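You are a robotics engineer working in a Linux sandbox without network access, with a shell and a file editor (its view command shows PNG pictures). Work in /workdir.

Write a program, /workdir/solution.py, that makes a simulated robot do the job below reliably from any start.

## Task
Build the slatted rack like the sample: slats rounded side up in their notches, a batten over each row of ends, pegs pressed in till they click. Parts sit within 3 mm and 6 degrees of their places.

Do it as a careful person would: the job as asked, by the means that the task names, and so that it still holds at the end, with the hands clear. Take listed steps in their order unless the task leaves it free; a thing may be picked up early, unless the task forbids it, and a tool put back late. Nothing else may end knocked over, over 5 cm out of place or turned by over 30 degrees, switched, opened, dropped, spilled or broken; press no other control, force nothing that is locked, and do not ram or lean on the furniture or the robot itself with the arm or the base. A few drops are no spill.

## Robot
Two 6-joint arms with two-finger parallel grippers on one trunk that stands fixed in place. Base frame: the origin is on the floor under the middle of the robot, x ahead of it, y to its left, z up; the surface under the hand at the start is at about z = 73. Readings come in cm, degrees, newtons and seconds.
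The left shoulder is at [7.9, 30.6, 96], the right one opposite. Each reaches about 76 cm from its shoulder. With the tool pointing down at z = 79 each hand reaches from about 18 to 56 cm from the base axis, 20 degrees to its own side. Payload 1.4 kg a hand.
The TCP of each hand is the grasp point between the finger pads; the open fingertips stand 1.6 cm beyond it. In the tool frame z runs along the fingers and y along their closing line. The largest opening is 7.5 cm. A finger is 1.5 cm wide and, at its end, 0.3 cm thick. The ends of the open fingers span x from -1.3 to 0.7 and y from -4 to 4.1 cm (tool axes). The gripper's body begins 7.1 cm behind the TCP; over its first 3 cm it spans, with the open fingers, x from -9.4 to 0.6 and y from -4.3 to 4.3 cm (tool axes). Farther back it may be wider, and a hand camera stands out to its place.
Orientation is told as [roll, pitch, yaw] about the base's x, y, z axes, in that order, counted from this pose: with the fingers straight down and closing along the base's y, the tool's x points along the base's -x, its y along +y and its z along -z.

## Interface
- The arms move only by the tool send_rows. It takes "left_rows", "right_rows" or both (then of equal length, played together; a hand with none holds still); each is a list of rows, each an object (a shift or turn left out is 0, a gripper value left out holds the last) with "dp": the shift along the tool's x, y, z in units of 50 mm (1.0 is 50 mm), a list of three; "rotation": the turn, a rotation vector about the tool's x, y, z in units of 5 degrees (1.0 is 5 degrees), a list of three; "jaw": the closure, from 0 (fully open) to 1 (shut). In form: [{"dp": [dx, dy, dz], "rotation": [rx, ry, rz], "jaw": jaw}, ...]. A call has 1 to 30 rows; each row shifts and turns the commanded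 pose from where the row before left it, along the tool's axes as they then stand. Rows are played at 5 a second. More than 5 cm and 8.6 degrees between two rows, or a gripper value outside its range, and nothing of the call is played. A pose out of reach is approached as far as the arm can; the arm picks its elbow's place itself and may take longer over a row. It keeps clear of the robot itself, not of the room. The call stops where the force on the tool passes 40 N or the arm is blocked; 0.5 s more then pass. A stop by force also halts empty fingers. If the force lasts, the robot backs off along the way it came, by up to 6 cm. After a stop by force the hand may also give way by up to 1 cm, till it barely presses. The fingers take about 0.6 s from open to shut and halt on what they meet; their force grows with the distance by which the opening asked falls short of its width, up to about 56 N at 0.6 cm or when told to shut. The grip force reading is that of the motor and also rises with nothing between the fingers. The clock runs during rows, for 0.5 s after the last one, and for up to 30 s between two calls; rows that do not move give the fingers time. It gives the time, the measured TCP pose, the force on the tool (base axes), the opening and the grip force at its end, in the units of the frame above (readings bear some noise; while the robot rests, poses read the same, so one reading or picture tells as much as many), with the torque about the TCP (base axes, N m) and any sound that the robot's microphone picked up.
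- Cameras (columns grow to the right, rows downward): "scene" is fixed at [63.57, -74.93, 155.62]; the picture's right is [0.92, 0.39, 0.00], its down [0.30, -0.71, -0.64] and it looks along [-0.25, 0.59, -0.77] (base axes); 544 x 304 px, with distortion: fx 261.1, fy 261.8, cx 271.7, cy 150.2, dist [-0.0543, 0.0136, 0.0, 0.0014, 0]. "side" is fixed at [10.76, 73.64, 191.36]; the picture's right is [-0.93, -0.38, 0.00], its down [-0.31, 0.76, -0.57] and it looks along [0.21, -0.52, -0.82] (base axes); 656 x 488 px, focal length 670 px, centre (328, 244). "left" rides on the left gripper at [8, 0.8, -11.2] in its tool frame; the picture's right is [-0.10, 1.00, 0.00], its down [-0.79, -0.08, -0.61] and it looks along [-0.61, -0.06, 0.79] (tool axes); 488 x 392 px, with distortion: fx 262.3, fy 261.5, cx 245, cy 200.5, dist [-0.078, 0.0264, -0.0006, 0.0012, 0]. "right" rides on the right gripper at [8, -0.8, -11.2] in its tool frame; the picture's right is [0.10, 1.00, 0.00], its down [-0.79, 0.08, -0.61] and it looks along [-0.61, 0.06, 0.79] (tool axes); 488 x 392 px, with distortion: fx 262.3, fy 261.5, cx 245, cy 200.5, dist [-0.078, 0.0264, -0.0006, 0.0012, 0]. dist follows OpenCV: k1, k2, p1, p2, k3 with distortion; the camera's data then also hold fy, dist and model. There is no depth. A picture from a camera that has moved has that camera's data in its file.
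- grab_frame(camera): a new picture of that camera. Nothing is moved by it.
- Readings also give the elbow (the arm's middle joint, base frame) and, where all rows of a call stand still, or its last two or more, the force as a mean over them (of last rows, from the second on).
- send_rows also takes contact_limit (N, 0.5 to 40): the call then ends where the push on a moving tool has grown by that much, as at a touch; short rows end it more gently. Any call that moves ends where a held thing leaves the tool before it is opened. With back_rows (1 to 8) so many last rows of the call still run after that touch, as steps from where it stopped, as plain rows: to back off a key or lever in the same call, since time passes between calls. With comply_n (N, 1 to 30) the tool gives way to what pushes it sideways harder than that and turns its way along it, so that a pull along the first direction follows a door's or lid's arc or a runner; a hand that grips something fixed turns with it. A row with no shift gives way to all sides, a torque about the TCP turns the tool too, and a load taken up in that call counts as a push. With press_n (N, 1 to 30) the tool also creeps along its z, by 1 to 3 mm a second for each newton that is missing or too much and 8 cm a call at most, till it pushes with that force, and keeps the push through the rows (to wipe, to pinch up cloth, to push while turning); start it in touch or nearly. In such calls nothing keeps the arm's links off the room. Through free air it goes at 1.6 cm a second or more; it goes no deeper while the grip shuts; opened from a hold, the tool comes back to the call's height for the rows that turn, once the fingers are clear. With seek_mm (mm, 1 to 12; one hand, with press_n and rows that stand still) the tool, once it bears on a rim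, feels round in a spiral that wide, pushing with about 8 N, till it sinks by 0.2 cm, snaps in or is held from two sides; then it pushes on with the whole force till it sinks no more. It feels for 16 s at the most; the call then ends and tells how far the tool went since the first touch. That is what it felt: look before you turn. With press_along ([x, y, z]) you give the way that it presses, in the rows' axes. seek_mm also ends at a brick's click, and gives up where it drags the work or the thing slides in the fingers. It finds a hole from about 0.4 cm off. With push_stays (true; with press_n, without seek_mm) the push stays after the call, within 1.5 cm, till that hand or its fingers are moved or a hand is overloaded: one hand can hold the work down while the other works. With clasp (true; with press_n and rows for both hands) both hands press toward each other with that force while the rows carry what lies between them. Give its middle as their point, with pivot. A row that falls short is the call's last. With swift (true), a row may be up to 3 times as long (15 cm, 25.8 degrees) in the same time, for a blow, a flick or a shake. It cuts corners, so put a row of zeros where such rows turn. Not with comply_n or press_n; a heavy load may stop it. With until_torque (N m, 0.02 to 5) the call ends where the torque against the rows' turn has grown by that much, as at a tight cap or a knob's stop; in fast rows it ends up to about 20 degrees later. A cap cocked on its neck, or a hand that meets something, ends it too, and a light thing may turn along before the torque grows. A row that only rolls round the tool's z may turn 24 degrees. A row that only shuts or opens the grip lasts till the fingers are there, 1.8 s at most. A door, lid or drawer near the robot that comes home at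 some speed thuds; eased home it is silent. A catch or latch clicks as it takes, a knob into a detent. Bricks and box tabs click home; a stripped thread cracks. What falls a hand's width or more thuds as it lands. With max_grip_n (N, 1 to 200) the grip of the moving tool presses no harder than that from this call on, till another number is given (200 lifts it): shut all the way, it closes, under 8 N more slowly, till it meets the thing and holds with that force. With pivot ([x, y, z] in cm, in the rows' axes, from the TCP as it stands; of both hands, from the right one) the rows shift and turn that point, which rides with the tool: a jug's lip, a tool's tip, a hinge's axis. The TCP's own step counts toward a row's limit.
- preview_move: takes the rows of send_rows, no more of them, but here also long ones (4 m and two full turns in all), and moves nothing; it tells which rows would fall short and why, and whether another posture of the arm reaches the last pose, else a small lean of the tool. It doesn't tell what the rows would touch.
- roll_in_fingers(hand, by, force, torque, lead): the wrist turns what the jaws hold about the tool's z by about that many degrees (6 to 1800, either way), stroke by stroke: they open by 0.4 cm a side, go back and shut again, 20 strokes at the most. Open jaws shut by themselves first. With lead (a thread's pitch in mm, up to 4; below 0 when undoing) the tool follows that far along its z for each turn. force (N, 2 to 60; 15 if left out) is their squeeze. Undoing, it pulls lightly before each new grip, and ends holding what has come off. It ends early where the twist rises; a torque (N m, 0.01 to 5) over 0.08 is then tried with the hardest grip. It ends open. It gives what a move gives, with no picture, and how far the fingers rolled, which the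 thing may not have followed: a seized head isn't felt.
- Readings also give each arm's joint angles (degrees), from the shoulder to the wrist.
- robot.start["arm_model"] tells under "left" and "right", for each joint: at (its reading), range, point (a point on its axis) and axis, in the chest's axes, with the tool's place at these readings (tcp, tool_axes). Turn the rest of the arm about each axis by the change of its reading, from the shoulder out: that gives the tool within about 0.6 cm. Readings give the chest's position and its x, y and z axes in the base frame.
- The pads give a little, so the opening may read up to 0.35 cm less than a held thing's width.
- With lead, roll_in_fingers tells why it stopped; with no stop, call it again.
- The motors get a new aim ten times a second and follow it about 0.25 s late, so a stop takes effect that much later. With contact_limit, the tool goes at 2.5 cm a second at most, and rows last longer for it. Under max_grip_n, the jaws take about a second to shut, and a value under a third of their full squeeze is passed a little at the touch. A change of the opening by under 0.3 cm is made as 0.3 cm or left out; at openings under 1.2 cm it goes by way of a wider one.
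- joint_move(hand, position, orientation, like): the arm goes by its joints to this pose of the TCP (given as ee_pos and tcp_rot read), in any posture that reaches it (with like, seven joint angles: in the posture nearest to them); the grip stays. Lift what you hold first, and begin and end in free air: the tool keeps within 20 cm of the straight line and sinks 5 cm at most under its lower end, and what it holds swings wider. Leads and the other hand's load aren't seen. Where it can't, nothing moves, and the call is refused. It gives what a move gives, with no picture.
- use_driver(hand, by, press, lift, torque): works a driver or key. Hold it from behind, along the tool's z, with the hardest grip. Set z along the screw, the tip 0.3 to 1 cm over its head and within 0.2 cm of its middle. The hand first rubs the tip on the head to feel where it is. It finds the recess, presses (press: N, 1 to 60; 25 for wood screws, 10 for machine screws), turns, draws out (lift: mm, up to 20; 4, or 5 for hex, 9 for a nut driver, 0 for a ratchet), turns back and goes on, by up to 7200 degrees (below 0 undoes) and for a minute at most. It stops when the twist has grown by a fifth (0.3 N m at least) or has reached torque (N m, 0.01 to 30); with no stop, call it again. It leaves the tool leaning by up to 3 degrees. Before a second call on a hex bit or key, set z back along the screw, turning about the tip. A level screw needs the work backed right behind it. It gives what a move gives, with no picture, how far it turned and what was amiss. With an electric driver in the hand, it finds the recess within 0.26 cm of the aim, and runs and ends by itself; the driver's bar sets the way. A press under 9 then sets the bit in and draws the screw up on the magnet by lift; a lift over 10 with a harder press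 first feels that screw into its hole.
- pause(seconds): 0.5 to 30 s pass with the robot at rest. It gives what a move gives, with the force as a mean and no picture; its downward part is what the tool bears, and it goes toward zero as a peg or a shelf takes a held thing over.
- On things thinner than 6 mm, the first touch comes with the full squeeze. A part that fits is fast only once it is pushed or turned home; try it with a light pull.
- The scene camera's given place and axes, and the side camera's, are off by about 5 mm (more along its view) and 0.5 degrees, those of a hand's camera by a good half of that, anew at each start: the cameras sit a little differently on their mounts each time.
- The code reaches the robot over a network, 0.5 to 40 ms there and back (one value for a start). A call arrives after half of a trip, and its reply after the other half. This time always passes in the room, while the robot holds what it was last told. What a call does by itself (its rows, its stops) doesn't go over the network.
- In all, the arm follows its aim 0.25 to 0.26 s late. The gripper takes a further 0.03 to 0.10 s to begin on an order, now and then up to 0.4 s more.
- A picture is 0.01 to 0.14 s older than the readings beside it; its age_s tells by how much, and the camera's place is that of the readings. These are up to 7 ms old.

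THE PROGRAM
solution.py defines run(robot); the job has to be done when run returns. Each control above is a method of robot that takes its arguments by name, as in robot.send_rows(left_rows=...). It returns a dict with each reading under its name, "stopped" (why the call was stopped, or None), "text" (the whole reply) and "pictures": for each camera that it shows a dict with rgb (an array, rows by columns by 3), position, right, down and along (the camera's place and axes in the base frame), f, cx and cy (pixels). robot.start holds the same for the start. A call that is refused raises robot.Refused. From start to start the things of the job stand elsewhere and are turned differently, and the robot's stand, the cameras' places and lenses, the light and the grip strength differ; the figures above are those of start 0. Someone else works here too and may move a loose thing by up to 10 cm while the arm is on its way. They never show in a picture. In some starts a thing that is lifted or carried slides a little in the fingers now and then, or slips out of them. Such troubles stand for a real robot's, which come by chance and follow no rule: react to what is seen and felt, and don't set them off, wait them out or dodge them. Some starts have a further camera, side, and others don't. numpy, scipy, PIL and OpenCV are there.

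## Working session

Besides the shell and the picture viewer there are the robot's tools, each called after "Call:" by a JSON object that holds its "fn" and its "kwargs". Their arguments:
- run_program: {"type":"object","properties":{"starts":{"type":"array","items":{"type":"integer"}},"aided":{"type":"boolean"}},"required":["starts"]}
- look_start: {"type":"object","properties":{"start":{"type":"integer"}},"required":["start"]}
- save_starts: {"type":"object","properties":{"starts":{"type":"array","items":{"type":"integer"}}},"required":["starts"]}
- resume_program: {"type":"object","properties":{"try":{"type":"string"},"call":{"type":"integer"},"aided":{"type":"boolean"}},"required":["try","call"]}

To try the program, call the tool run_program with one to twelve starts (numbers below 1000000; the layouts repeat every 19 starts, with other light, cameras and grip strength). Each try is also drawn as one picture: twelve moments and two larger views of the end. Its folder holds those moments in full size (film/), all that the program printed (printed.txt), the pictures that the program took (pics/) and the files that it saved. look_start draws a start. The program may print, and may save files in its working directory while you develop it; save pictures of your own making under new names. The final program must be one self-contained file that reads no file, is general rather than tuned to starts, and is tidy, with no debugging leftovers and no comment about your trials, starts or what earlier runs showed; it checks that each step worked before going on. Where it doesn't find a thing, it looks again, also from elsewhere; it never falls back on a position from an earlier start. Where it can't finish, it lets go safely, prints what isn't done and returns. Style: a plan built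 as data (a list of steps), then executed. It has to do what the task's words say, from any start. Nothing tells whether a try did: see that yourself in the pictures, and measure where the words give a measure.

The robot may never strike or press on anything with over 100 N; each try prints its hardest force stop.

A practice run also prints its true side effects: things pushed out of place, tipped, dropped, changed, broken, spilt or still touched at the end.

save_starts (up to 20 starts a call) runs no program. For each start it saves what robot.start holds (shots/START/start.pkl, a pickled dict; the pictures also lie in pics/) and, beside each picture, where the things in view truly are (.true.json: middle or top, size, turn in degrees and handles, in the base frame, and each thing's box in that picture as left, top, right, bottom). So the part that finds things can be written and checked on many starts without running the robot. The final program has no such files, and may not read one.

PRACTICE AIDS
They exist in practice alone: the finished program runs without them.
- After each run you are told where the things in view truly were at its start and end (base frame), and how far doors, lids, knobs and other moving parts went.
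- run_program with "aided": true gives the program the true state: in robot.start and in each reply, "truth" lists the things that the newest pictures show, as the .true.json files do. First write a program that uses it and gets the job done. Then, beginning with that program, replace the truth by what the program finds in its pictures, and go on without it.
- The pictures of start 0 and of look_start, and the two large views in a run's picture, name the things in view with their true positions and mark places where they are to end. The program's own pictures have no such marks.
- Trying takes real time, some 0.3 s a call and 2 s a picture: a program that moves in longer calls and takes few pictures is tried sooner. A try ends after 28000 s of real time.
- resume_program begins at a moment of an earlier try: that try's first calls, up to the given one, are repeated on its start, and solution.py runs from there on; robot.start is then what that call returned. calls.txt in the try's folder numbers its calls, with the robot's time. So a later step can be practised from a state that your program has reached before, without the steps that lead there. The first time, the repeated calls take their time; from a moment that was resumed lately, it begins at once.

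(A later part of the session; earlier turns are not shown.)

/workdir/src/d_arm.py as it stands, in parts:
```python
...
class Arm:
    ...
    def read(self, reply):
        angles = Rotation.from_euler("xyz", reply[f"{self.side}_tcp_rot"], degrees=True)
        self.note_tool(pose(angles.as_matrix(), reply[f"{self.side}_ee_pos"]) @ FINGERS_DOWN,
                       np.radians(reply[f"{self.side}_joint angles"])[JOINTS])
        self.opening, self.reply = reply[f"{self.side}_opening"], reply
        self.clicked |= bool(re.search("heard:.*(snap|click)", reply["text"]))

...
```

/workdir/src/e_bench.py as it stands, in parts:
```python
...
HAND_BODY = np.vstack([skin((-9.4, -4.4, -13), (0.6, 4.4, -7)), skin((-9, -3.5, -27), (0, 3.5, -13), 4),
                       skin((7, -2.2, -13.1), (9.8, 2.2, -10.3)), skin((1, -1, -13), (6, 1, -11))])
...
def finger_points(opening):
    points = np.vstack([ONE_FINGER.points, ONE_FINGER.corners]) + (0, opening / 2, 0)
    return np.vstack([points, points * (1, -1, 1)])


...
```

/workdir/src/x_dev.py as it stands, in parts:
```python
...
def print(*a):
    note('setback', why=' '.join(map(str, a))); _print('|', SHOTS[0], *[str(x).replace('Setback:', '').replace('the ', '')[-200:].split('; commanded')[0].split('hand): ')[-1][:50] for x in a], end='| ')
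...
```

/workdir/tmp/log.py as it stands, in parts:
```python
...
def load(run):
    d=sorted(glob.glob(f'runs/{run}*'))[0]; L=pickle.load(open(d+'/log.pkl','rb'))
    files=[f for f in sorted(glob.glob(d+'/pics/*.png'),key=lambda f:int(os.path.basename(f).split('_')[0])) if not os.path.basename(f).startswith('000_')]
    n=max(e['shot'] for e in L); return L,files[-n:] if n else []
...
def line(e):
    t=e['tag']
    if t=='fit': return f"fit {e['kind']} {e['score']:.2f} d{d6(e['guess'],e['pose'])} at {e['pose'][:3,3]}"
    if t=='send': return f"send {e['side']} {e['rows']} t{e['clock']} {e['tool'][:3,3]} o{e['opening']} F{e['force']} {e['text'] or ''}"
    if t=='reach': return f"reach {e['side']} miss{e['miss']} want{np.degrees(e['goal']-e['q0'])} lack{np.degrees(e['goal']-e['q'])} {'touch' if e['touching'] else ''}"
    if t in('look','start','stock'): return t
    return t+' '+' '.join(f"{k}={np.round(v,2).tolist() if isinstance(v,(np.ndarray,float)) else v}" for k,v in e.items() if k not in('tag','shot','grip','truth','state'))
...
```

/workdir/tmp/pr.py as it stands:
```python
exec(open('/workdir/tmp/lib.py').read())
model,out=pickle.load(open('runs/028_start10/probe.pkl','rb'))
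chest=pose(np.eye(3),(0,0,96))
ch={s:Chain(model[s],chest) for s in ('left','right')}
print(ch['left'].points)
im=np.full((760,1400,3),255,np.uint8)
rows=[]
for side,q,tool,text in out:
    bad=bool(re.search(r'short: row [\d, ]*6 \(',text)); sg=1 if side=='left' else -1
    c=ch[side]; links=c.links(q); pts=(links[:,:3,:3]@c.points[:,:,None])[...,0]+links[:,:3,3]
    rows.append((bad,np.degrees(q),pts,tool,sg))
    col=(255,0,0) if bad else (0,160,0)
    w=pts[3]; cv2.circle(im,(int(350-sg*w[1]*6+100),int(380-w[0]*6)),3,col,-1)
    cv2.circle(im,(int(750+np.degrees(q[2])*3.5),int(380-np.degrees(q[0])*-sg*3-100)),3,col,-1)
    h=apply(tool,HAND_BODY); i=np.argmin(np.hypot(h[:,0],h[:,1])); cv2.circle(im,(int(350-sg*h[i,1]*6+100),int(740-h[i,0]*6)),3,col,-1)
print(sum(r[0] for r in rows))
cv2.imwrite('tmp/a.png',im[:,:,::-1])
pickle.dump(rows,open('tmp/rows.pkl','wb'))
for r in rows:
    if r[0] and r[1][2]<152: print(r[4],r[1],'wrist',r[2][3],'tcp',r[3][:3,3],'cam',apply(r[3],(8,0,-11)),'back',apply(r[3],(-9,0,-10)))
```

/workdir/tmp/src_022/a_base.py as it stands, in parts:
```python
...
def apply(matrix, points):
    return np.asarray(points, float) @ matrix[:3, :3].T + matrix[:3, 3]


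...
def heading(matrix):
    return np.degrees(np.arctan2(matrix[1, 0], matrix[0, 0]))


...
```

View /workdir/tmp/a.png

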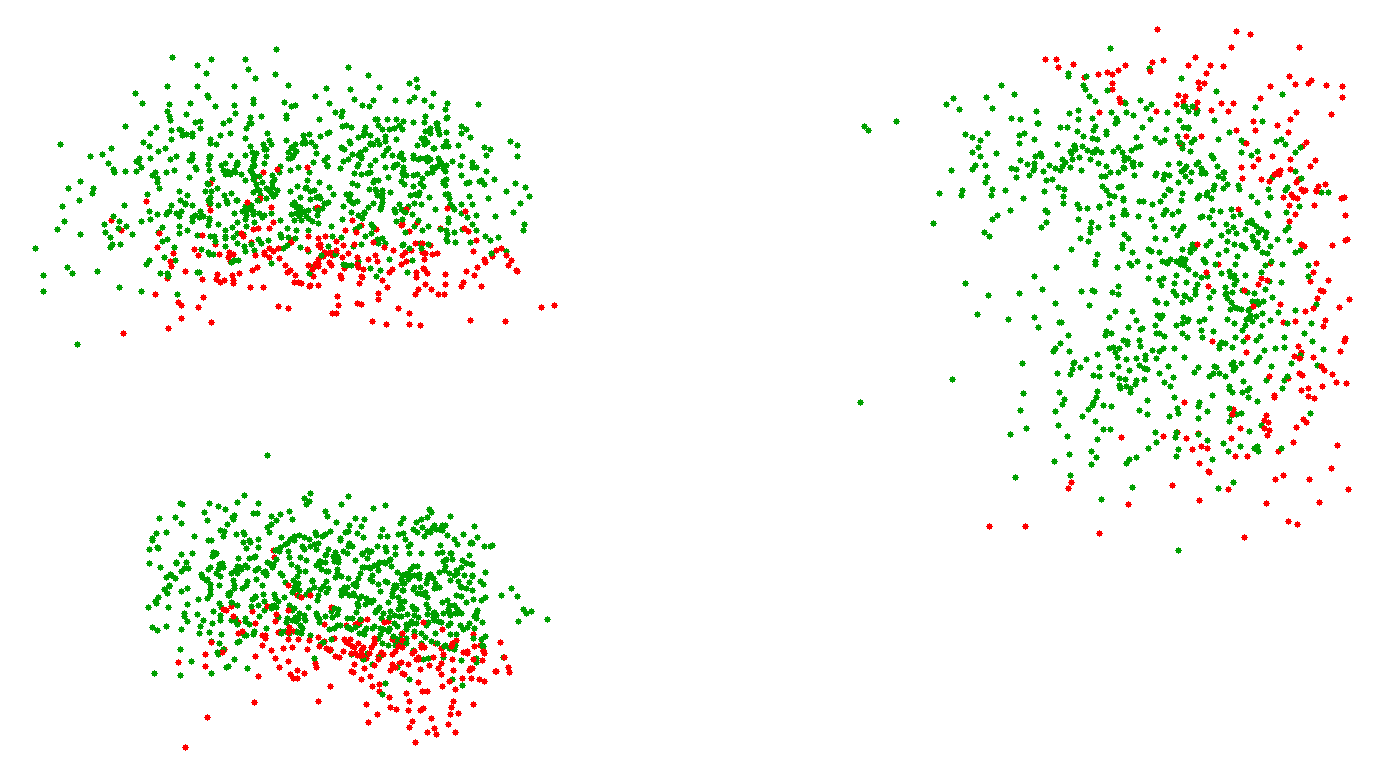

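```bash
cd /workdir && python tmp/pr.py >/dev/null; cat > tmp/pr2.py <<'E'
exec(open('/workdir/tmp/lib.py').read())
rows=pickle.load(open('tmp/rows.pkl','rb'))
bad=np.array([r[0] for r in rows])
H=np.vstack([HAND_BODY[::3],finger_points(4)[::8]])
P=np.array([apply(r[3],H)*(1,r[4],1) for r in rows]); q=np.array([r[1] for r in rows]); sg=np.array([r[4] for r in rows])
sh=np.hypot(P[...,0]-6,P[...,1]-30).min(1)
im=np.full((700,1400,3),255,np.uint8)
tr=np.hypot(P[...,0],np.maximum(abs(P[...,1])-8,0)).min(1)
W=np.array([r[2][3]*(1,r[4],1) for r in rows])
for b,s,t,qq,g in zip(bad,sh,tr,q,sg):
    col=(255,0,0) if b else (0,160,0)
    cv2.circle(im,(int(s*15),int(700-t*15)),3,col,-1)
    if s>14.5 : cv2.circle(im,(int(700+(-g*qq[0]+60)*4),int(700-t*15)),3,col,-1)
for v in range(0,45,5):
    cv2.line(im,(v*15,0),(v*15,700),(200,200,200)); cv2.line(im,(0,700-v*15),(1400,700-v*15),(200,200,200))
cv2.imwrite('tmp/a.png',im[:,:,::-1])
for r,s,t in zip(rows,sh,tr):
    if r[0] and s>14.5 and t>17: print(r[4],r[1],'wrist',r[2][3],'tcp',r[3][:3,3],round(s,1),round(t,1))
E
python tmp/pr2.py | head -40
```

```text
1 [-23.45  22.6  139.69  31.7  126.79 -67.41] wrist [29.23 40.07 98.86] tcp [18.42 49.79 81.53] 18.0 37.2
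-1 [-66.41  13.12 150.23  13.61  68.2  -81.86] wrist [ 14.31 -49.02  99.95] tcp [ 16.53 -48.78  75.51] 16.6 39.4
-1 [-24.07  19.75 141.87  29.57 127.61 -72.05] wrist [ 28.22 -39.92  99.48] tcp [ 18.32 -50.25  82.09] 17.8 36.7
-1 [ 11.91  30.5  127.78  53.32  65.83  33.66] wrist [ 35.39 -23.79  98.2 ] tcp [ 19.41 -17.93  81.76] 15.5 20.5
-1 [-57.25  10.02 150.91  21.12  58.06 -93.87] wrist [ 16.96 -47.04 100.8 ] tcp [ 20.93 -43.83  76.98] 15.5 36.9
1 [ 56.47  28.75 126.38   9.63  73.95 -45.42] wrist [22.82  4.61 99.44] tcp [23.37  0.91 75.24] 24.1 17.8
-1 [-51.97   6.06 147.87  29.88  58.2  -97.21] wrist [ 18.9  -46.49 102.88] tcp [ 22.24 -42.56  79.07] 15.9 36.2
-1 [ 27.33  15.96 152.36  13.47  68.07 -94.78] wrist [ 23.85 -20.77  98.6 ] tcp [ 22.51 -19.04  74.15] 15.3 18.1
1 [ 45.08   2.03 147.56  14.97  74.13 -44.71] wrist [ 20.49  15.47 104.29] tcp [21.81 11.94 80.1 ] 14.8 17.2
-1 [ 37.75  18.41 143.99   8.39  59.22 -72.42] wrist [ 24.55 -15.63  99.51] tcp [ 23.52 -10.21  75.78] 20.0 18.1
-1 [ -49.51   16.18  140.09   36.53   60.42 -114.71] wrist [ 22.04 -48.79 101.33] tcp [ 23.38 -43.06  77.7 ] 17.1 36.6
-1 [ 60.51  44.47 105.44  57.64 102.36 -22.3 ] wrist [24.69  3.05 96.64] tcp [ 22.13 -12.02  77.89] 20.7 17.9
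-1 [-46.85  14.99 146.99  23.39  81.55  57.41] wrist [ 21.12 -46.13 100.05] tcp [ 22.46 -38.63  77.09] 14.5 31.8
```

View /workdir/tmp/a.png

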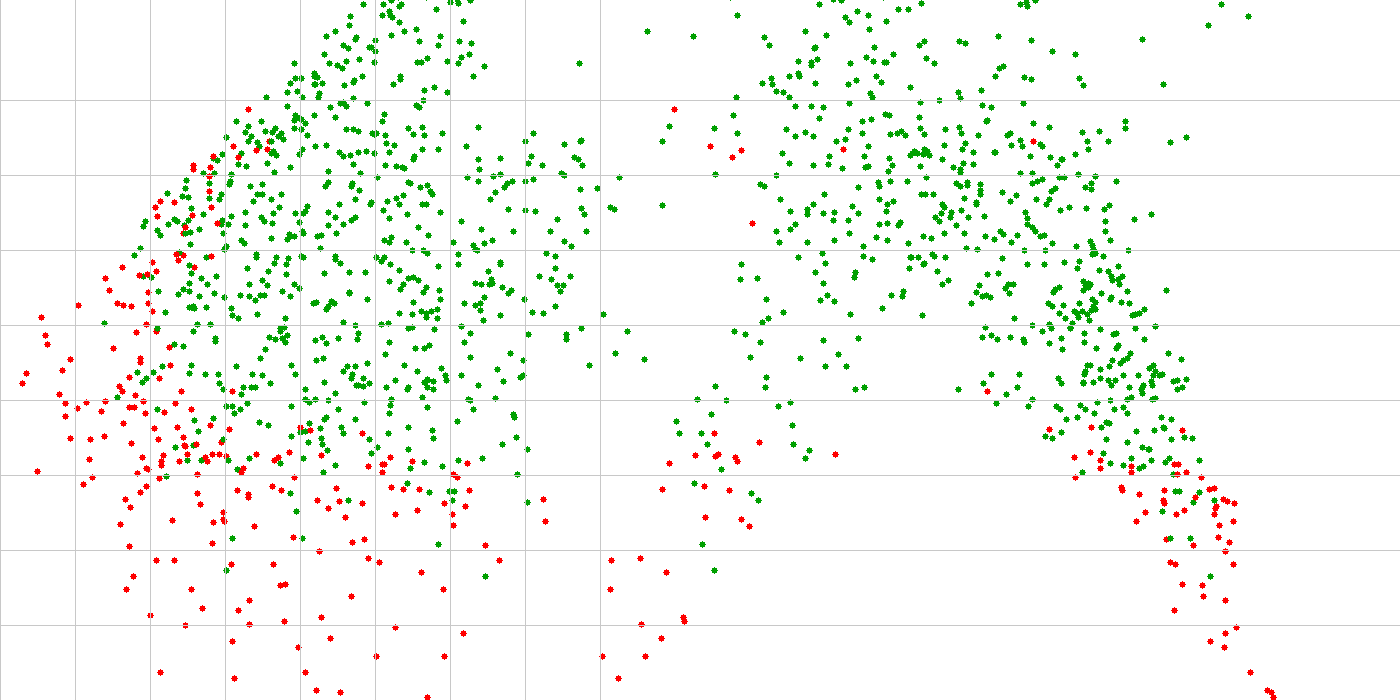

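```bash
cd /workdir && python tmp/log.py 027_start9 list 68 88 fit setback fetch spotted | grep -v "fit frame\|batten\|peg\|green" | cut -c1-150 | tail -32; python tmp/log.py 027_start9 show 31 69 78 87 88 97 k=1 cols=3
```

```text
77 spotted kind=pale slat x=24.3 y=56.6 yaw=-90 likelihood=0.44118550419807434 score=0.0
77 fetch side=left cost=0.0 along=-4 lean=22
78 fit pale slat 0.23 d[ 0.32 -0.2   0.09  0.05  0.13  2.08] at [46.06 37.16 73.13]
78 setback why=Setback: the pale slat is not where it was
86 fit pale slat 0.90 d[ 0.03  0.02 -0.02  0.32 -0.08 -0.04] at [ 51.36 -11.97  74.94]
86 fit pale slat 1.00 d[ 0.    0.    0.   -0.    0.   -0.01] at [ 51.33 -11.99  74.96]
86 fit pale slat 0.98 d[ 0.01 -0.   -0.02 -0.38 -0.08  0.06] at [51.53 -8.56 74.91]
86 fit pale slat 0.76 d[ 0.   -0.03 -0.01  0.32 -0.03 -0.03] at [51.53 -8.59 74.91]
86 fit pale slat 0.99 d[ 0.02 -0.01 -0.01 -0.27 -0.06  0.02] at [51.76 -5.26 74.91]
86 fit pale slat 0.71 d[ 0.02 -0.03  0.    0.21  0.05  0.11] at [51.76 -5.27 74.92]
86 fit pale slat 0.69 d[ 0.04  0.01 -0.01 -0.37 -0.02 -0.06] at [52.22  1.44 74.88]
86 fit pale slat 0.67 d[-0.   -0.03 -0.01 -0.22  0.08  0.16] at [52.17  1.4  74.88]
86 fit pale slat 0.07 d[ 0.03 -0.1  -0.05  0.03 -0.08  0.04] at [52.38  4.7  74.82]
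86 fit pale slat 0.10 d[-0.01  0.18 -0.07 -0.09  0.06  0.13] at [52.36  4.98 74.79]
86 fit pale slat 0.07 d[-0.03  0.28 -0.26 -0.16  0.32  0.32] at [52.56  8.44 74.6 ]
86 fit pale slat 0.02 d[ 0.    0.03  0.02 -0.05 -0.06  0.07] at [52.57  8.18 74.88]
86 fit pale slat 0.24 d[-0.04  0.01 -0.25 -0.08  0.34 -3.96] at [45.56 37.11 72.87]
86 fit pale slat 0.64 d[ 0.14  0.16 -0.22  0.03  0.    0.3 ] at [45.74 37.26 72.89]
86 spotted kind=pale slat x=45.6 y=37.1 yaw=0 likelihood=0.6727891564369202 score=0.64
86 fit pale slat 0.79 d[-0.67 -0.02 -0.05 -0.06 -0.03 -1.58] at [39.6  44.59 73.06]
86 fit pale slat 0.92 d[-0.37  0.09 -0.01 -0.    0.02 -1.72] at [39.91 44.55 73.1 ]
86 spotted kind=pale slat x=40.2 y=44.3 yaw=-27 likelihood=0.5242360830307007 score=0.92
86 fit pale slat 0.00 d[0. 0. 0. 0. 0. 0.] at [24.3  56.6  73.11]
86 fit pale slat 0.00 d[ 0.28 -0.01 -0.   -0.    0.   -0.84] at [24.29 56.32 73.11]
86 spotted kind=pale slat x=24.3 y=56.6 yaw=-90 likelihood=0.47976455092430115 score=0.0
86 fit pale slat 0.34 d[-0.32 -0.08  0.02  0.07 -0.   -0.3 ] at [ 34.12 -31.28  73.13]
86 fit pale slat 0.08 d[ 0.14 -0.06  0.05  0.05  0.01 -0.19] at [ 34.14 -31.74  73.16]
86 spotted kind=pale slat x=34.2 y=-31.6 yaw=-90 likelihood=0.4716494381427765 score=0.34
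86 fetch side=left cost=0.0 along=-4 lean=22
87 fit pale slat 0.43 d[ 0.33 -0.2   0.17  0.02 -0.03  1.53] at [46.07 37.06 73.06]
88 fit pale slat 0.30 d[-0.    0.13  0.11  0.04  0.09  0.47] at [46.07 37.19 73.17]
88 setback why=Setback: the pale slat is not where it was
```

View /workdir/tmp/a.png

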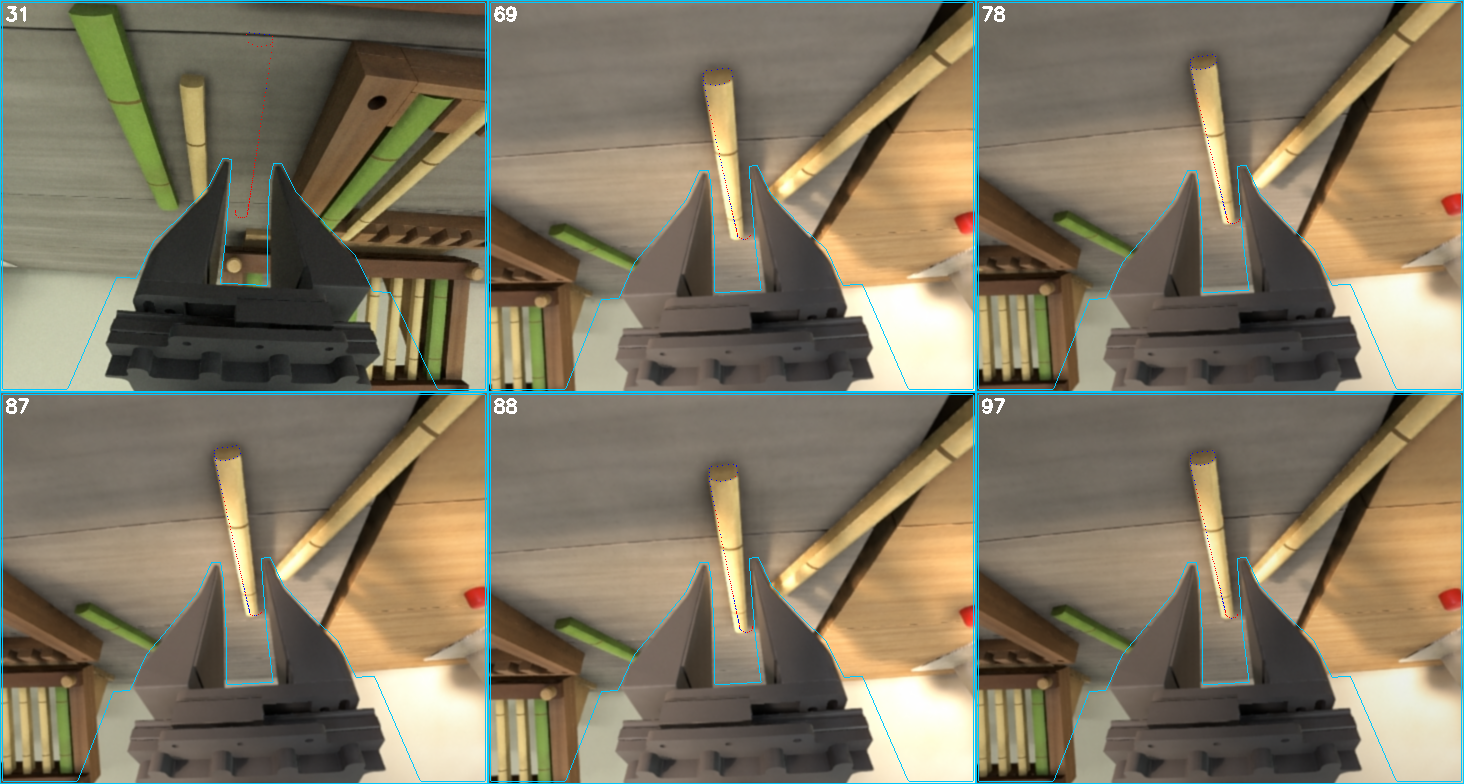

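```bash
cd /workdir && python tmp/log.py 027_start9 show 69 78 88 k=4 cols=3 "crop=(180,40,300,260)"; cp tmp/a.png tmp/b.png; python tmp/log.py 027_start6 show 1 2 3 5 6 7 35 36 37 k=1 cols=3;  python tmp/log.py 027_start6 list 24 37 fit setback fetch spotted | grep -v "fit frame\|batten\|peg\|green" | cut -c1-150 | tail -32
```

```text
24 fit pale slat 0.08 d[ 0.45  0.09 -0.1   0.21 -0.02 -0.89] at [ 36.39 -37.75  72.97]
24 fit pale slat 0.14 d[ 0.01  0.4  -0.05  0.27  0.01 -0.66] at [ 36.7  -37.31  73.01]
24 spotted kind=pale slat x=36.3 y=-37.3 yaw=-90 likelihood=0.3827255070209503 score=0.14
24 fit pale slat 0.19 d[-0.19 -0.62  0.11  0.05 -0.02 -0.5 ] at [72.28  2.02 73.18]
24 fit pale slat 0.30 d[-0.1  -0.74  0.07  0.04 -0.04 -0.28] at [72.41  2.09 73.14]
24 spotted kind=pale slat x=71.7 y=2.3 yaw=81 likelihood=0.3670234680175781 score=0.3
24 fit pale slat 0.14 d[ 0.58  0.4   0.14  0.22  0.02 -0.94] at [ 40.   -37.58  73.21]
24 fit pale slat 0.22 d[-0.31  0.82  0.09  0.12  0.05 -0.56] at [ 40.42 -36.69  73.16]
24 spotted kind=pale slat x=39.6 y=-37.0 yaw=-90 likelihood=0.3328850269317627 score=0.22
24 fit pale slat 0.08 d[-0.21  0.02 -0.01  0.01 -0.01 -1.63] at [52.89 36.53 73.05]
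24 fit pale slat 0.03 d[-0.39 -0.18 -0.02 -0.02 -0.01 -1.41] at [52.7  36.34 73.05]
24 spotted kind=pale slat x=53.1 y=36.5 yaw=-3 likelihood=0.33098310232162476 score=0.08
24 fit pale slat 0.09 d[-0.25 -1.25 -0.03  0.01 -0.   -0.91] at [28.75 50.25 73.03]
24 fit pale slat 0.03 d[-0.   -0.03  0.01 -0.03  0.01 -1.5 ] at [29.97 50.   73.08]
24 spotted kind=pale slat x=30.0 y=50.0 yaw=-90 likelihood=0.3098527491092682 score=0.09
24 fetch side=right cost=2.71 along=-4 lean=32
31 fetch side=left cost=10.37 along=-5 lean=50
32 fit pale slat 1.00 d[-0.07  0.48 -0.07  0.03  0.36  0.49] at [56.76 16.42 73.06]
33 fit pale slat 0.91 d[ 0.05 -0.01  0.01 -0.07 -0.03 -0.02] at [56.81 16.4  73.06]
34 fit pale slat 0.45 d[ 0.02  0.    0.09 -0.02 -0.24 -0.02] at [56.74 16.28 77.17]
35 fit pale slat 0.61 d[ 0.02  0.   -0.01 -0.01  0.06 -0.  ] at [ 56.19 -16.15  78.52]
36 fit pale slat 0.62 d[ 0.01  0.    0.02 -0.   -0.11 -0.01] at [ 56.36 -15.78  76.97]
37 fit pale slat 0.00 d[0. 0. 0. 0. 0. 0.] at [ 55.95 -15.87  75.08]
37 fit pale slat 0.00 d[0. 0. 0. 0. 0. 0.] at [ 55.95 -15.87  75.08]
37 setback why=Setback: the pale slat is not to be seen in the fingers
37 setback why=Setback: no free spot for the pale slat
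37 setback why=Setback: the left arm does not reach
37 setback why=Setback: the left arm does not reach
37 setback why=Setback: the left arm does not reach
37 setback why=Setback: the left arm does not reach
37 setback why=Setback: the left arm does not reach
37 setback why=Setback: the left arm does not reach
```

View /workdir/tmp/b.png

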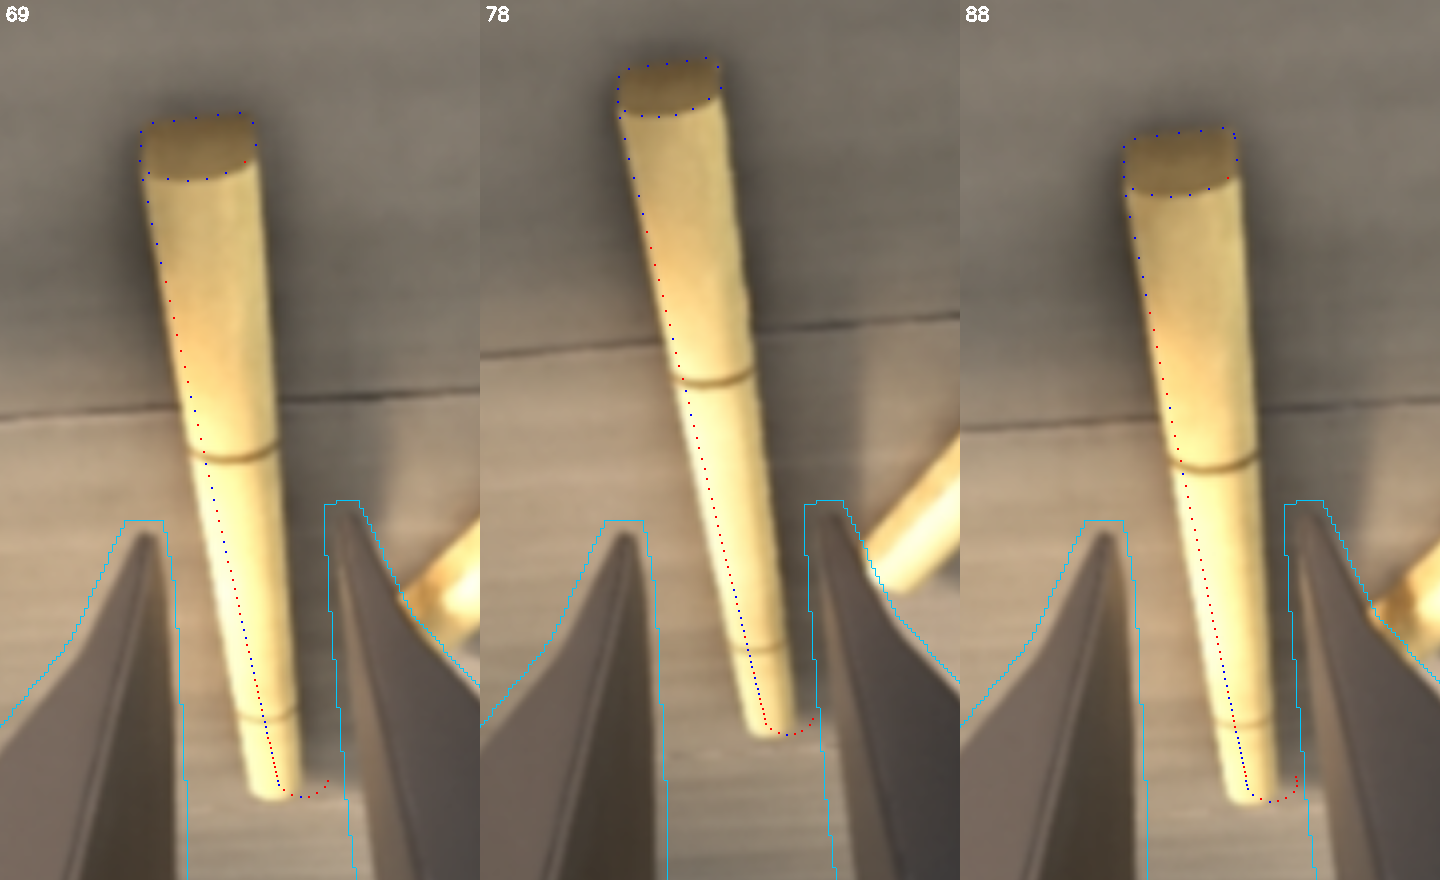

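View /workdir/tmp/a.png

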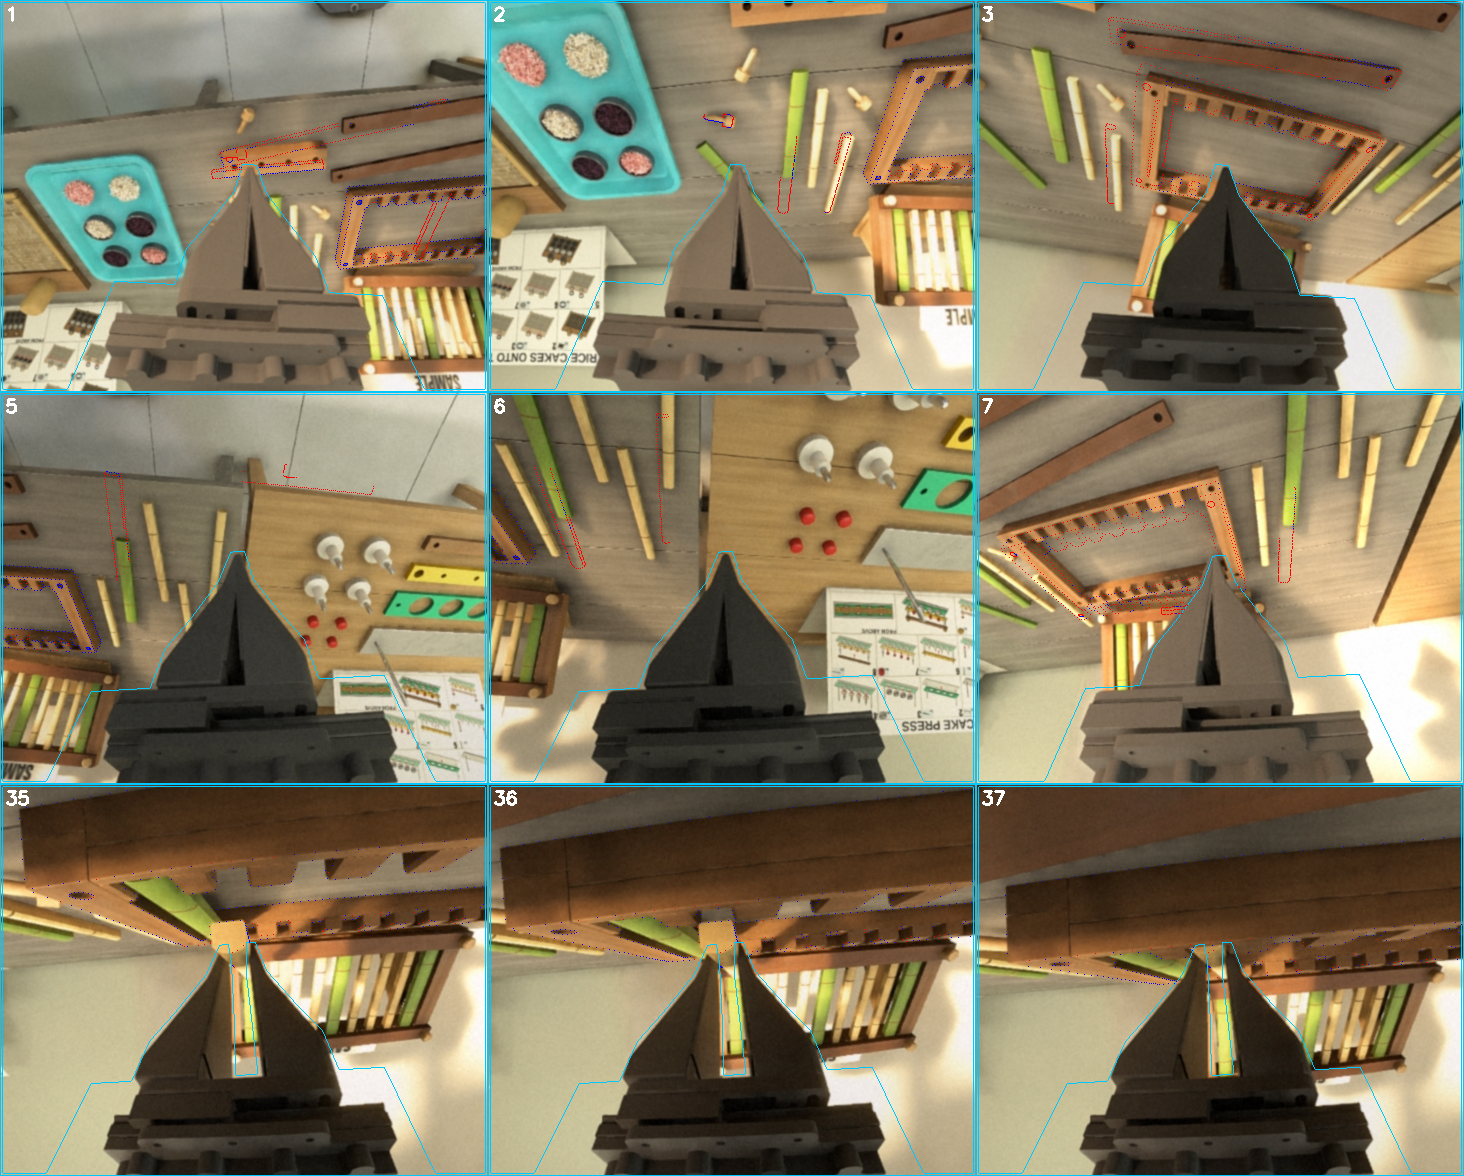

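```bash
cd /workdir && python tmp/log.py 027_start4 list 48 52 fit setback fetch steer peck | cut -c1-150 | tail -22; python tmp/log.py 027_start4 list 104 179 setback fetch batten push seat place home peg | cut -c1-190 | head -60; python tmp/log.py 027_start4 show 50 51 52 114 115 127 k=1 cols=3
```

```text
48 fit pale slat 0.93 d[-0.07  0.    0.02  0.02  0.01  0.05] at [51.83 23.02 73.15]
49 fit pale slat 0.46 d[ 0.05  0.01 -0.07 -0.02  0.03  0.16] at [51.72 23.08 77.47]
50 fit frame 0.84 d[-0.39  0.07 -0.24 -0.11  0.55  0.16] at [ 55.39 -10.26  73.03]
50 fit pale slat 0.62 d[ 0.01 -0.01 -0.    0.   -0.02  0.01] at [ 56.   -13.68  78.71]
50 steer miss=[[0.24, -0.07, 1.66], [0.23, -0.04, 1.8]]
51 fit frame 0.86 d[ 0.02  0.02  0.06 -0.01  0.02 -0.03] at [ 55.41 -10.24  73.09]
51 fit pale slat 0.41 d[-0.   -0.01 -0.02  0.    0.06  0.  ] at [ 55.67 -13.62  76.99]
51 fit pale slat 0.71 d[-0.01 -0.02 -0.09 -0.    0.53 -0.06] at [ 55.66 -13.64  76.92]
51 steer miss=[[-0.11, -0.03, -0.06], [-0.11, -0.05, -0.19]]
52 fit frame 0.65 d[ 0.06  0.13  0.02  0.1  -0.07  0.03] at [ 55.48 -10.11  73.11]
52 fit pale slat 0.00 d[0. 0. 0. 0. 0. 0.] at [ 55.21 -13.49  74.91]
52 fit pale slat 0.00 d[0. 0. 0. 0. 0. 0.] at [ 55.21 -13.49  74.91]
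52 setback why=Setback: the pale slat is not to be seen in the fingers
104 place name=lay_batten far batten
104 fetch side=right cost=3.76 along=-10.5 lean=20
111 batten miss=[[-7.51, -0.09, -0.01], [-7.6, -0.09, -0.01]]
111 push side=left cost=2.0 yaw=0 lean=40 point=[-0.18, 11.6, 3.54] way=[1.0, 0.0, 0.0] length=6.5
113 batten miss=[[-7.39, -0.17, -0.01], [-0.01, -1.01, -0.01]]
113 push side=right cost=1.0 yaw=0 lean=20 point=[1.11, -11.6, 3.54] way=[1.0, 0.0, 0.0] length=2.15
115 setback why=Setback: the frame is not where it was
123 place name=lay_batten far batten
123 push side=right cost=1.0 yaw=0 lean=20 point=[3.08, -11.6, 3.54] way=[1.0, 0.0, 0.0] length=2.53
125 batten miss=[[-2.25, -0.8, 0.0], [-1.11, -0.82, 0.01]]
125 push side=right cost=1.5 yaw=0 lean=30 point=[5.34, -11.6, 3.55] way=[1.0, 0.0, 0.0] length=1.92
127 setback why=Setback: the frame is not where it was
135 place name=lay_batten far batten
135 push side=left cost=2.15 yaw=0 lean=40 point=[5.85, 11.6, 3.55] way=[1.0, 0.0, 0.0] length=1.52
137 batten miss=[[-0.65, -0.79, 0.01], [0.41, -0.81, 0.01]]
137 push side=right cost=1.5 yaw=0 lean=30 point=[6.92, -11.6, 3.56] way=[1.0, 0.0, 0.0] length=0.56
139 setback why=Setback: the frame is not where it was
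147 place name=lay_batten far batten
147 push side=right cost=1.96 yaw=0 lean=30 point=[8.52, -18.37, 3.56] way=[0.01, 1.0, 0.0] length=0.77
149 batten miss=[[0.23, -0.35, 0.01], [0.12, -0.35, 0.01]]
149 push side=right cost=1.93 yaw=0 lean=30 point=[8.84, -17.95, 3.56] way=[-0.0, 1.0, -0.0] length=0.35
151 batten miss=[[0.24, -0.32, 0.01], [0.13, -0.32, 0.01]]
151 push side=right cost=1.93 yaw=0 lean=30 point=[8.84, -17.92, 3.56] way=[-0.0, 1.0, -0.0] length=0.32
153 batten miss=[[0.24, -0.24, 0.01], [0.12, -0.24, 0.01]]
153 place name=lay_batten near batten
153 fetch side=right cost=0.43 along=-10.5 lean=20
159 setback why=Setback: the right arm is held back
167 place name=set_peg far right peg
168 batten miss=[[0.26, -0.25, -0.01], [0.11, -0.25, -0.01]]
168 fetch side=right cost=6.68 along=0.45 lean=-39
169 setback why=Setback: the right arm does not reach
177 place name=press_peg far right peg
178 peg miss=[0.05, -0.17, 1.31]
179 peg miss=[0.05, -0.17, 1.31]
179 setback why=Setback: the far right peg did not click
179 setback why=Not done: press_peg (far right peg), set_peg (far left peg), press_peg (far left peg), set_peg (near right peg), press_peg (near right peg), set_peg (near left peg), press_pe
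```

View /workdir/tmp/a.png

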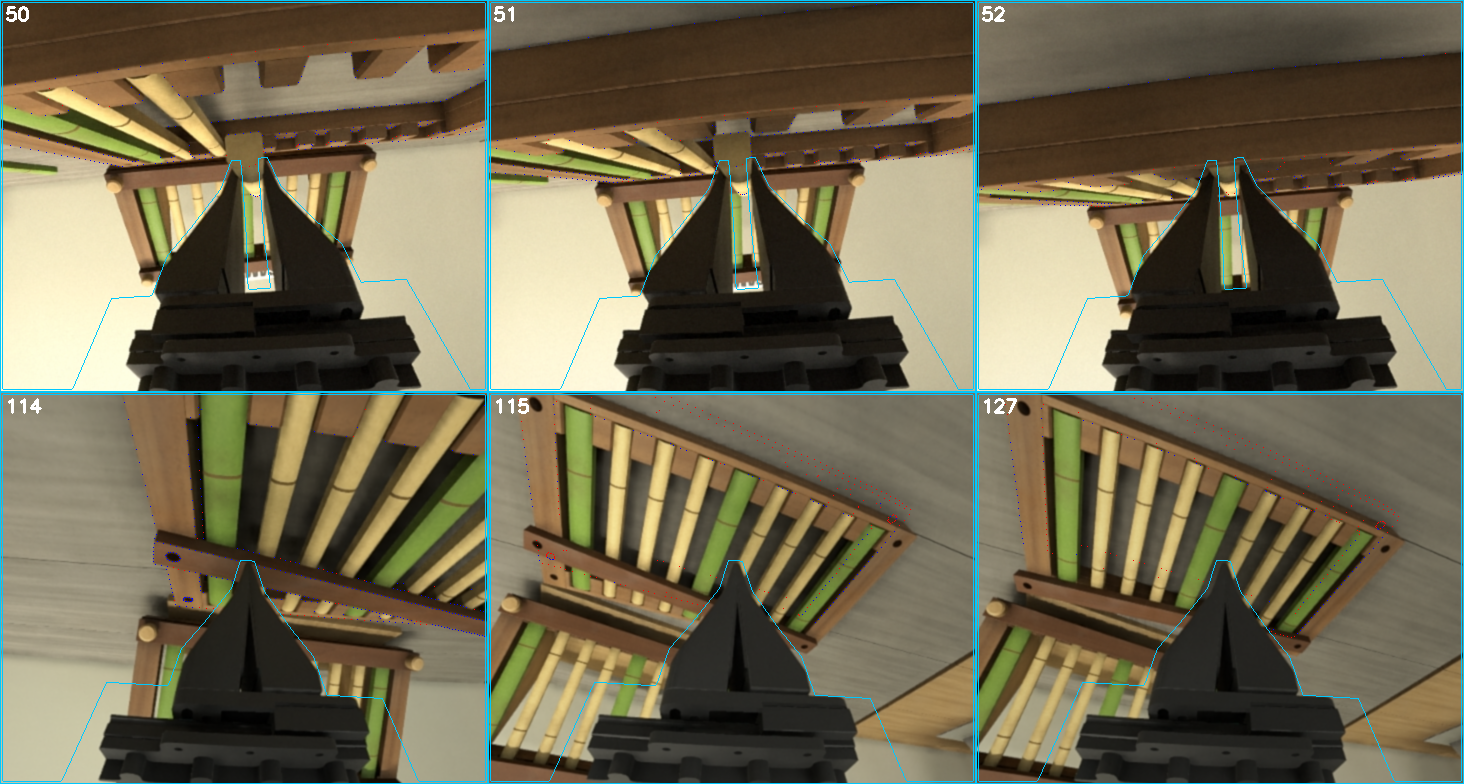

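```bash
cd /workdir && python - <<'E'
exec(open('tmp/log.py').read().split("if __name__")[0])
L,f=load('027_start4')
for e in L:
    if e['shot'] in (112,113,114,115,125,126,127,138,139) :
        if e['tag']=='fit': print(e['shot'],line(e),'yaw',round(heading(e['pose']),1), 'tilt',np.degrees(e['pose'][2,:2]))
        if e['tag']=='look': print(e['shot'],e['side'],np.degrees(e['q']),[(t['name'][:12],t['centre'],t['yaw']) for t in e['truth'] if 'frame' in t['name'] ])
E
python tmp/log.py 027_start4 list 153 170 send reach setback steer batten| cut -c1-220 | sed -n 12,32p
```

```text
112 left [ 33.44  50.76  77.91  16.39 109.06  27.24] [('notched rack', [56.6, -9.3, 74.5], -91.0)]
112 fit frame 0.75 d[-0.33 -0.14 -0.3  -0.14 -0.44 -0.03] at [ 55.49 -10.21  73.11] yaw -1.4 tilt [-0.32  0.  ]
113 left [39.06 50.55 53.95 60.91 91.96 14.02] [('notched rack', [56.6, -9.3, 74.5], -91.0)]
113 fit frame 0.59 d[-0.14 -0.07  0.11  0.02  0.33 -0.13] at [ 55.35 -10.28  73.38] yaw -1.5 tilt [-0.33  0.02]
113 fit batten 0.95 d[-0.5  -0.13 -0.    0.    0.    0.05] at [ 60.21 -11.01  76.34] yaw 75.6 tilt [-0.05  0.33]
113 fit frame 0.80 d[ 0.03  0.01 -0.04 -0.2  -0.02 -0.1 ] at [ 55.38 -10.27  73.33] yaw -1.6 tilt [-0.31 -0.18]
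113 fit batten 0.94 d[ 0.02 -0.03  0.    0.   -0.   -0.16] at [ 60.27 -10.99  76.3 ] yaw 75.3 tilt [-0.24  0.26]
114 right [11.14 46.99 77.58 32.77 93.14 10.37] [('notched rack', [56.6, -9.3, 74.5], -91.0)]
114 fit frame 0.77 d[ 0.23  0.03 -0.19  0.19 -0.02  0.11] at [ 55.6  -10.25  73.14] yaw -1.5 tilt [-0.29  0.01]
115 right [25.52 61.84 29.91 79.12 89.98 10.48] [('notched rack', [56.6, -9.3, 74.5], -91.0)]
115 fit frame 0.10 d[-0.26 -0.   -0.48 -0.1  -1.59 -0.47] at [ 55.35 -10.24  72.79] yaw -2.0 tilt [ 1.59 -0.09]
125 right [25.46 62.14 31.06 79.73 89.9  10.55] [('notched rack', [56.6, -9.3, 74.5], -91.0)]
125 fit frame 0.56 d[ 0.09  0.33  0.12 -0.12  0.7   0.05] at [55.71 -9.94 73.39] yaw -1.5 tilt [-0.7  -0.12]
125 fit batten 0.97 d[-0.05  0.39  0.01 -0.   -0.    0.85] at [ 62.65 -10.92  76.31] yaw 86.4 tilt [-0.15  0.7 ]
125 fit frame 0.63 d[ 0.01 -0.01 -0.    0.09 -0.05  0.03] at [55.72 -9.95 73.38] yaw -1.5 tilt [-0.65 -0.03]
125 fit batten 0.96 d[-0.    0.01  0.   -0.   -0.    0.06] at [ 62.65 -10.94  76.31] yaw 86.5 tilt [-0.05  0.65]
126 right [10.7  49.81 76.23 21.9  95.    9.52] [('notched rack', [56.6, -9.3, 74.5], -91.0)]
126 fit frame 0.55 d[-0.08 -0.27 -0.13 -0.17 -0.43  0.13] at [ 55.63 -10.22  73.26] yaw -1.3 tilt [-0.23 -0.2 ]
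127 right [25.34 61.81 29.97 78.86 89.63  9.94] [('notched rack', [56.6, -9.3, 74.5], -91.0)]
127 fit frame 0.12 d[ 0.14  0.12 -0.06  0.69 -2.02 -0.73] at [ 55.78 -10.1   73.21] yaw -2.1 tilt [2.01 0.7 ]
138 right [10.68 52.65 71.17 23.72 94.64  9.3 ] [('notched rack', [56.6, -9.3, 74.5], -91.0)]
138 fit frame 0.85 d[ 0.3  -0.03 -0.15  0.02 -0.08  0.16] at [ 55.64 -10.28  73.14] yaw -1.4 tilt [-0.25 -0.05]
139 right [25.51 63.04 30.42 79.86 89.91 10.36] [('notched rack', [56.6, -9.3, 74.5], -91.0)]
139 fit frame 0.21 d[ 1.09  0.12 -0.61 -2.37  0.54 -0.83] at [ 56.74 -10.18  72.66] yaw -2.3 tilt [-0.52 -2.38]
155 reach right miss[-0.38 -0.15  0.01] want[ 0.11 -8.56 -2.69 11.26  0.    0.  ] lack[ 0.09  0.34 -0.38 -0.54  0.02  0.01] 
156 send right 14 t876.0 [ 46.88 -20.66  80.43] o2.3 F[-3.1, 0.3, -0.2] 
156 reach right miss[-0.06 -0.18 -0.21] want[-11.19  24.14 -41.3   20.24  -0.82 -10.91] lack[ 0.27 -0.45  0.29 -0.39 -0.37  0.1 ] 
157 steer miss=[[0.08, 0.08, 1.44], [0.03, 0.08, 1.91]]
157 send right 7 t878.2 [ 46.94 -20.88  78.59] o2.3 F[-0.3, 0.8, 1.2] 
157 reach right miss[ 0.14 -0.02  0.  ] want[-0.22  1.45  2.29 -4.08 -0.77 -0.45] lack[ 0.11 -0.02  0.06  0.23 -0.35  0.1 ] 
158 steer miss=[[0.14, -0.12, -0.17], [0.13, -0.12, 0.01]]
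158 send right 2 t879.4 [ 46.87 -20.96  78.55] o2.3 F[-3.9, -0.3, -1.0] 
158 reach right miss[ 0.06 -0.1  -0.02] want[ 0.22  0.14 -0.29  0.61 -0.39  0.05] lack[-0.01  0.08 -0.2   0.36 -0.15 -0.15] 
158 send right 2 t880.3 [ 46.62 -20.83  78.44] o2.3 F[-1.5, -0.7, -0.4] 
158 reach right miss[-0.19  0.04 -0.14] want[-0.01  0.08 -0.2   0.36 -0.15 -0.15] lack[-0.29 -0.13 -0.12 -0.18 -0.    0.19] 
158 send right 5 t881.8 [ 47.02 -20.86  78.66] o2.3 F[-1.2, -0.5, -1.8] 
158 reach right miss[0.2  0.   0.08] want[-0.29 -0.13 -0.12 -0.18 -0.    0.19] lack[ 0.23 -0.07  0.35 -0.03 -0.02  0.15] 
158 send right 3 t883.0 [ 46.76 -20.95  78.41] o2.3 F[2.0, 1.0, -0.6] 
158 reach right miss[-0.06 -0.09 -0.17] want[ 0.23 -0.07  0.35 -0.03 -0.02  0.15] lack[-0.03 -0.03 -0.39  0.44  0.01 -0.  ] 
159 steer miss=[[-0.13, -0.17, -0.35], [-0.12, -0.17, -0.31]]
159 send right 2 t884.1 [ 46.54 -20.8   78.54] o2.3 F[0.6, 0.4, -0.1] 
159 reach right miss[-0.3  -0.04 -0.17] want[ 0.22 -0.15 -0.56  0.61 -0.05  0.18] lack[-0.16 -0.07 -0.32 -0.16  0.13 -0.14] 
159 send right 3 t885.2 [ 46.88 -20.77  78.7 ] o2.3 F[-1.1, 0.4, -1.7] 
159 reach right miss[ 0.03 -0.01 -0.01] want[-0.16 -0.07 -0.32 -0.16  0.13 -0.14] lack[-0.15 -0.03  0.02  0.07  0.02 -0.07] 
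159 send right 8 t887.4 [ 46.98 -20.72  78.23] o2.3 F[-0.8, 0.1, 0.4] 
```

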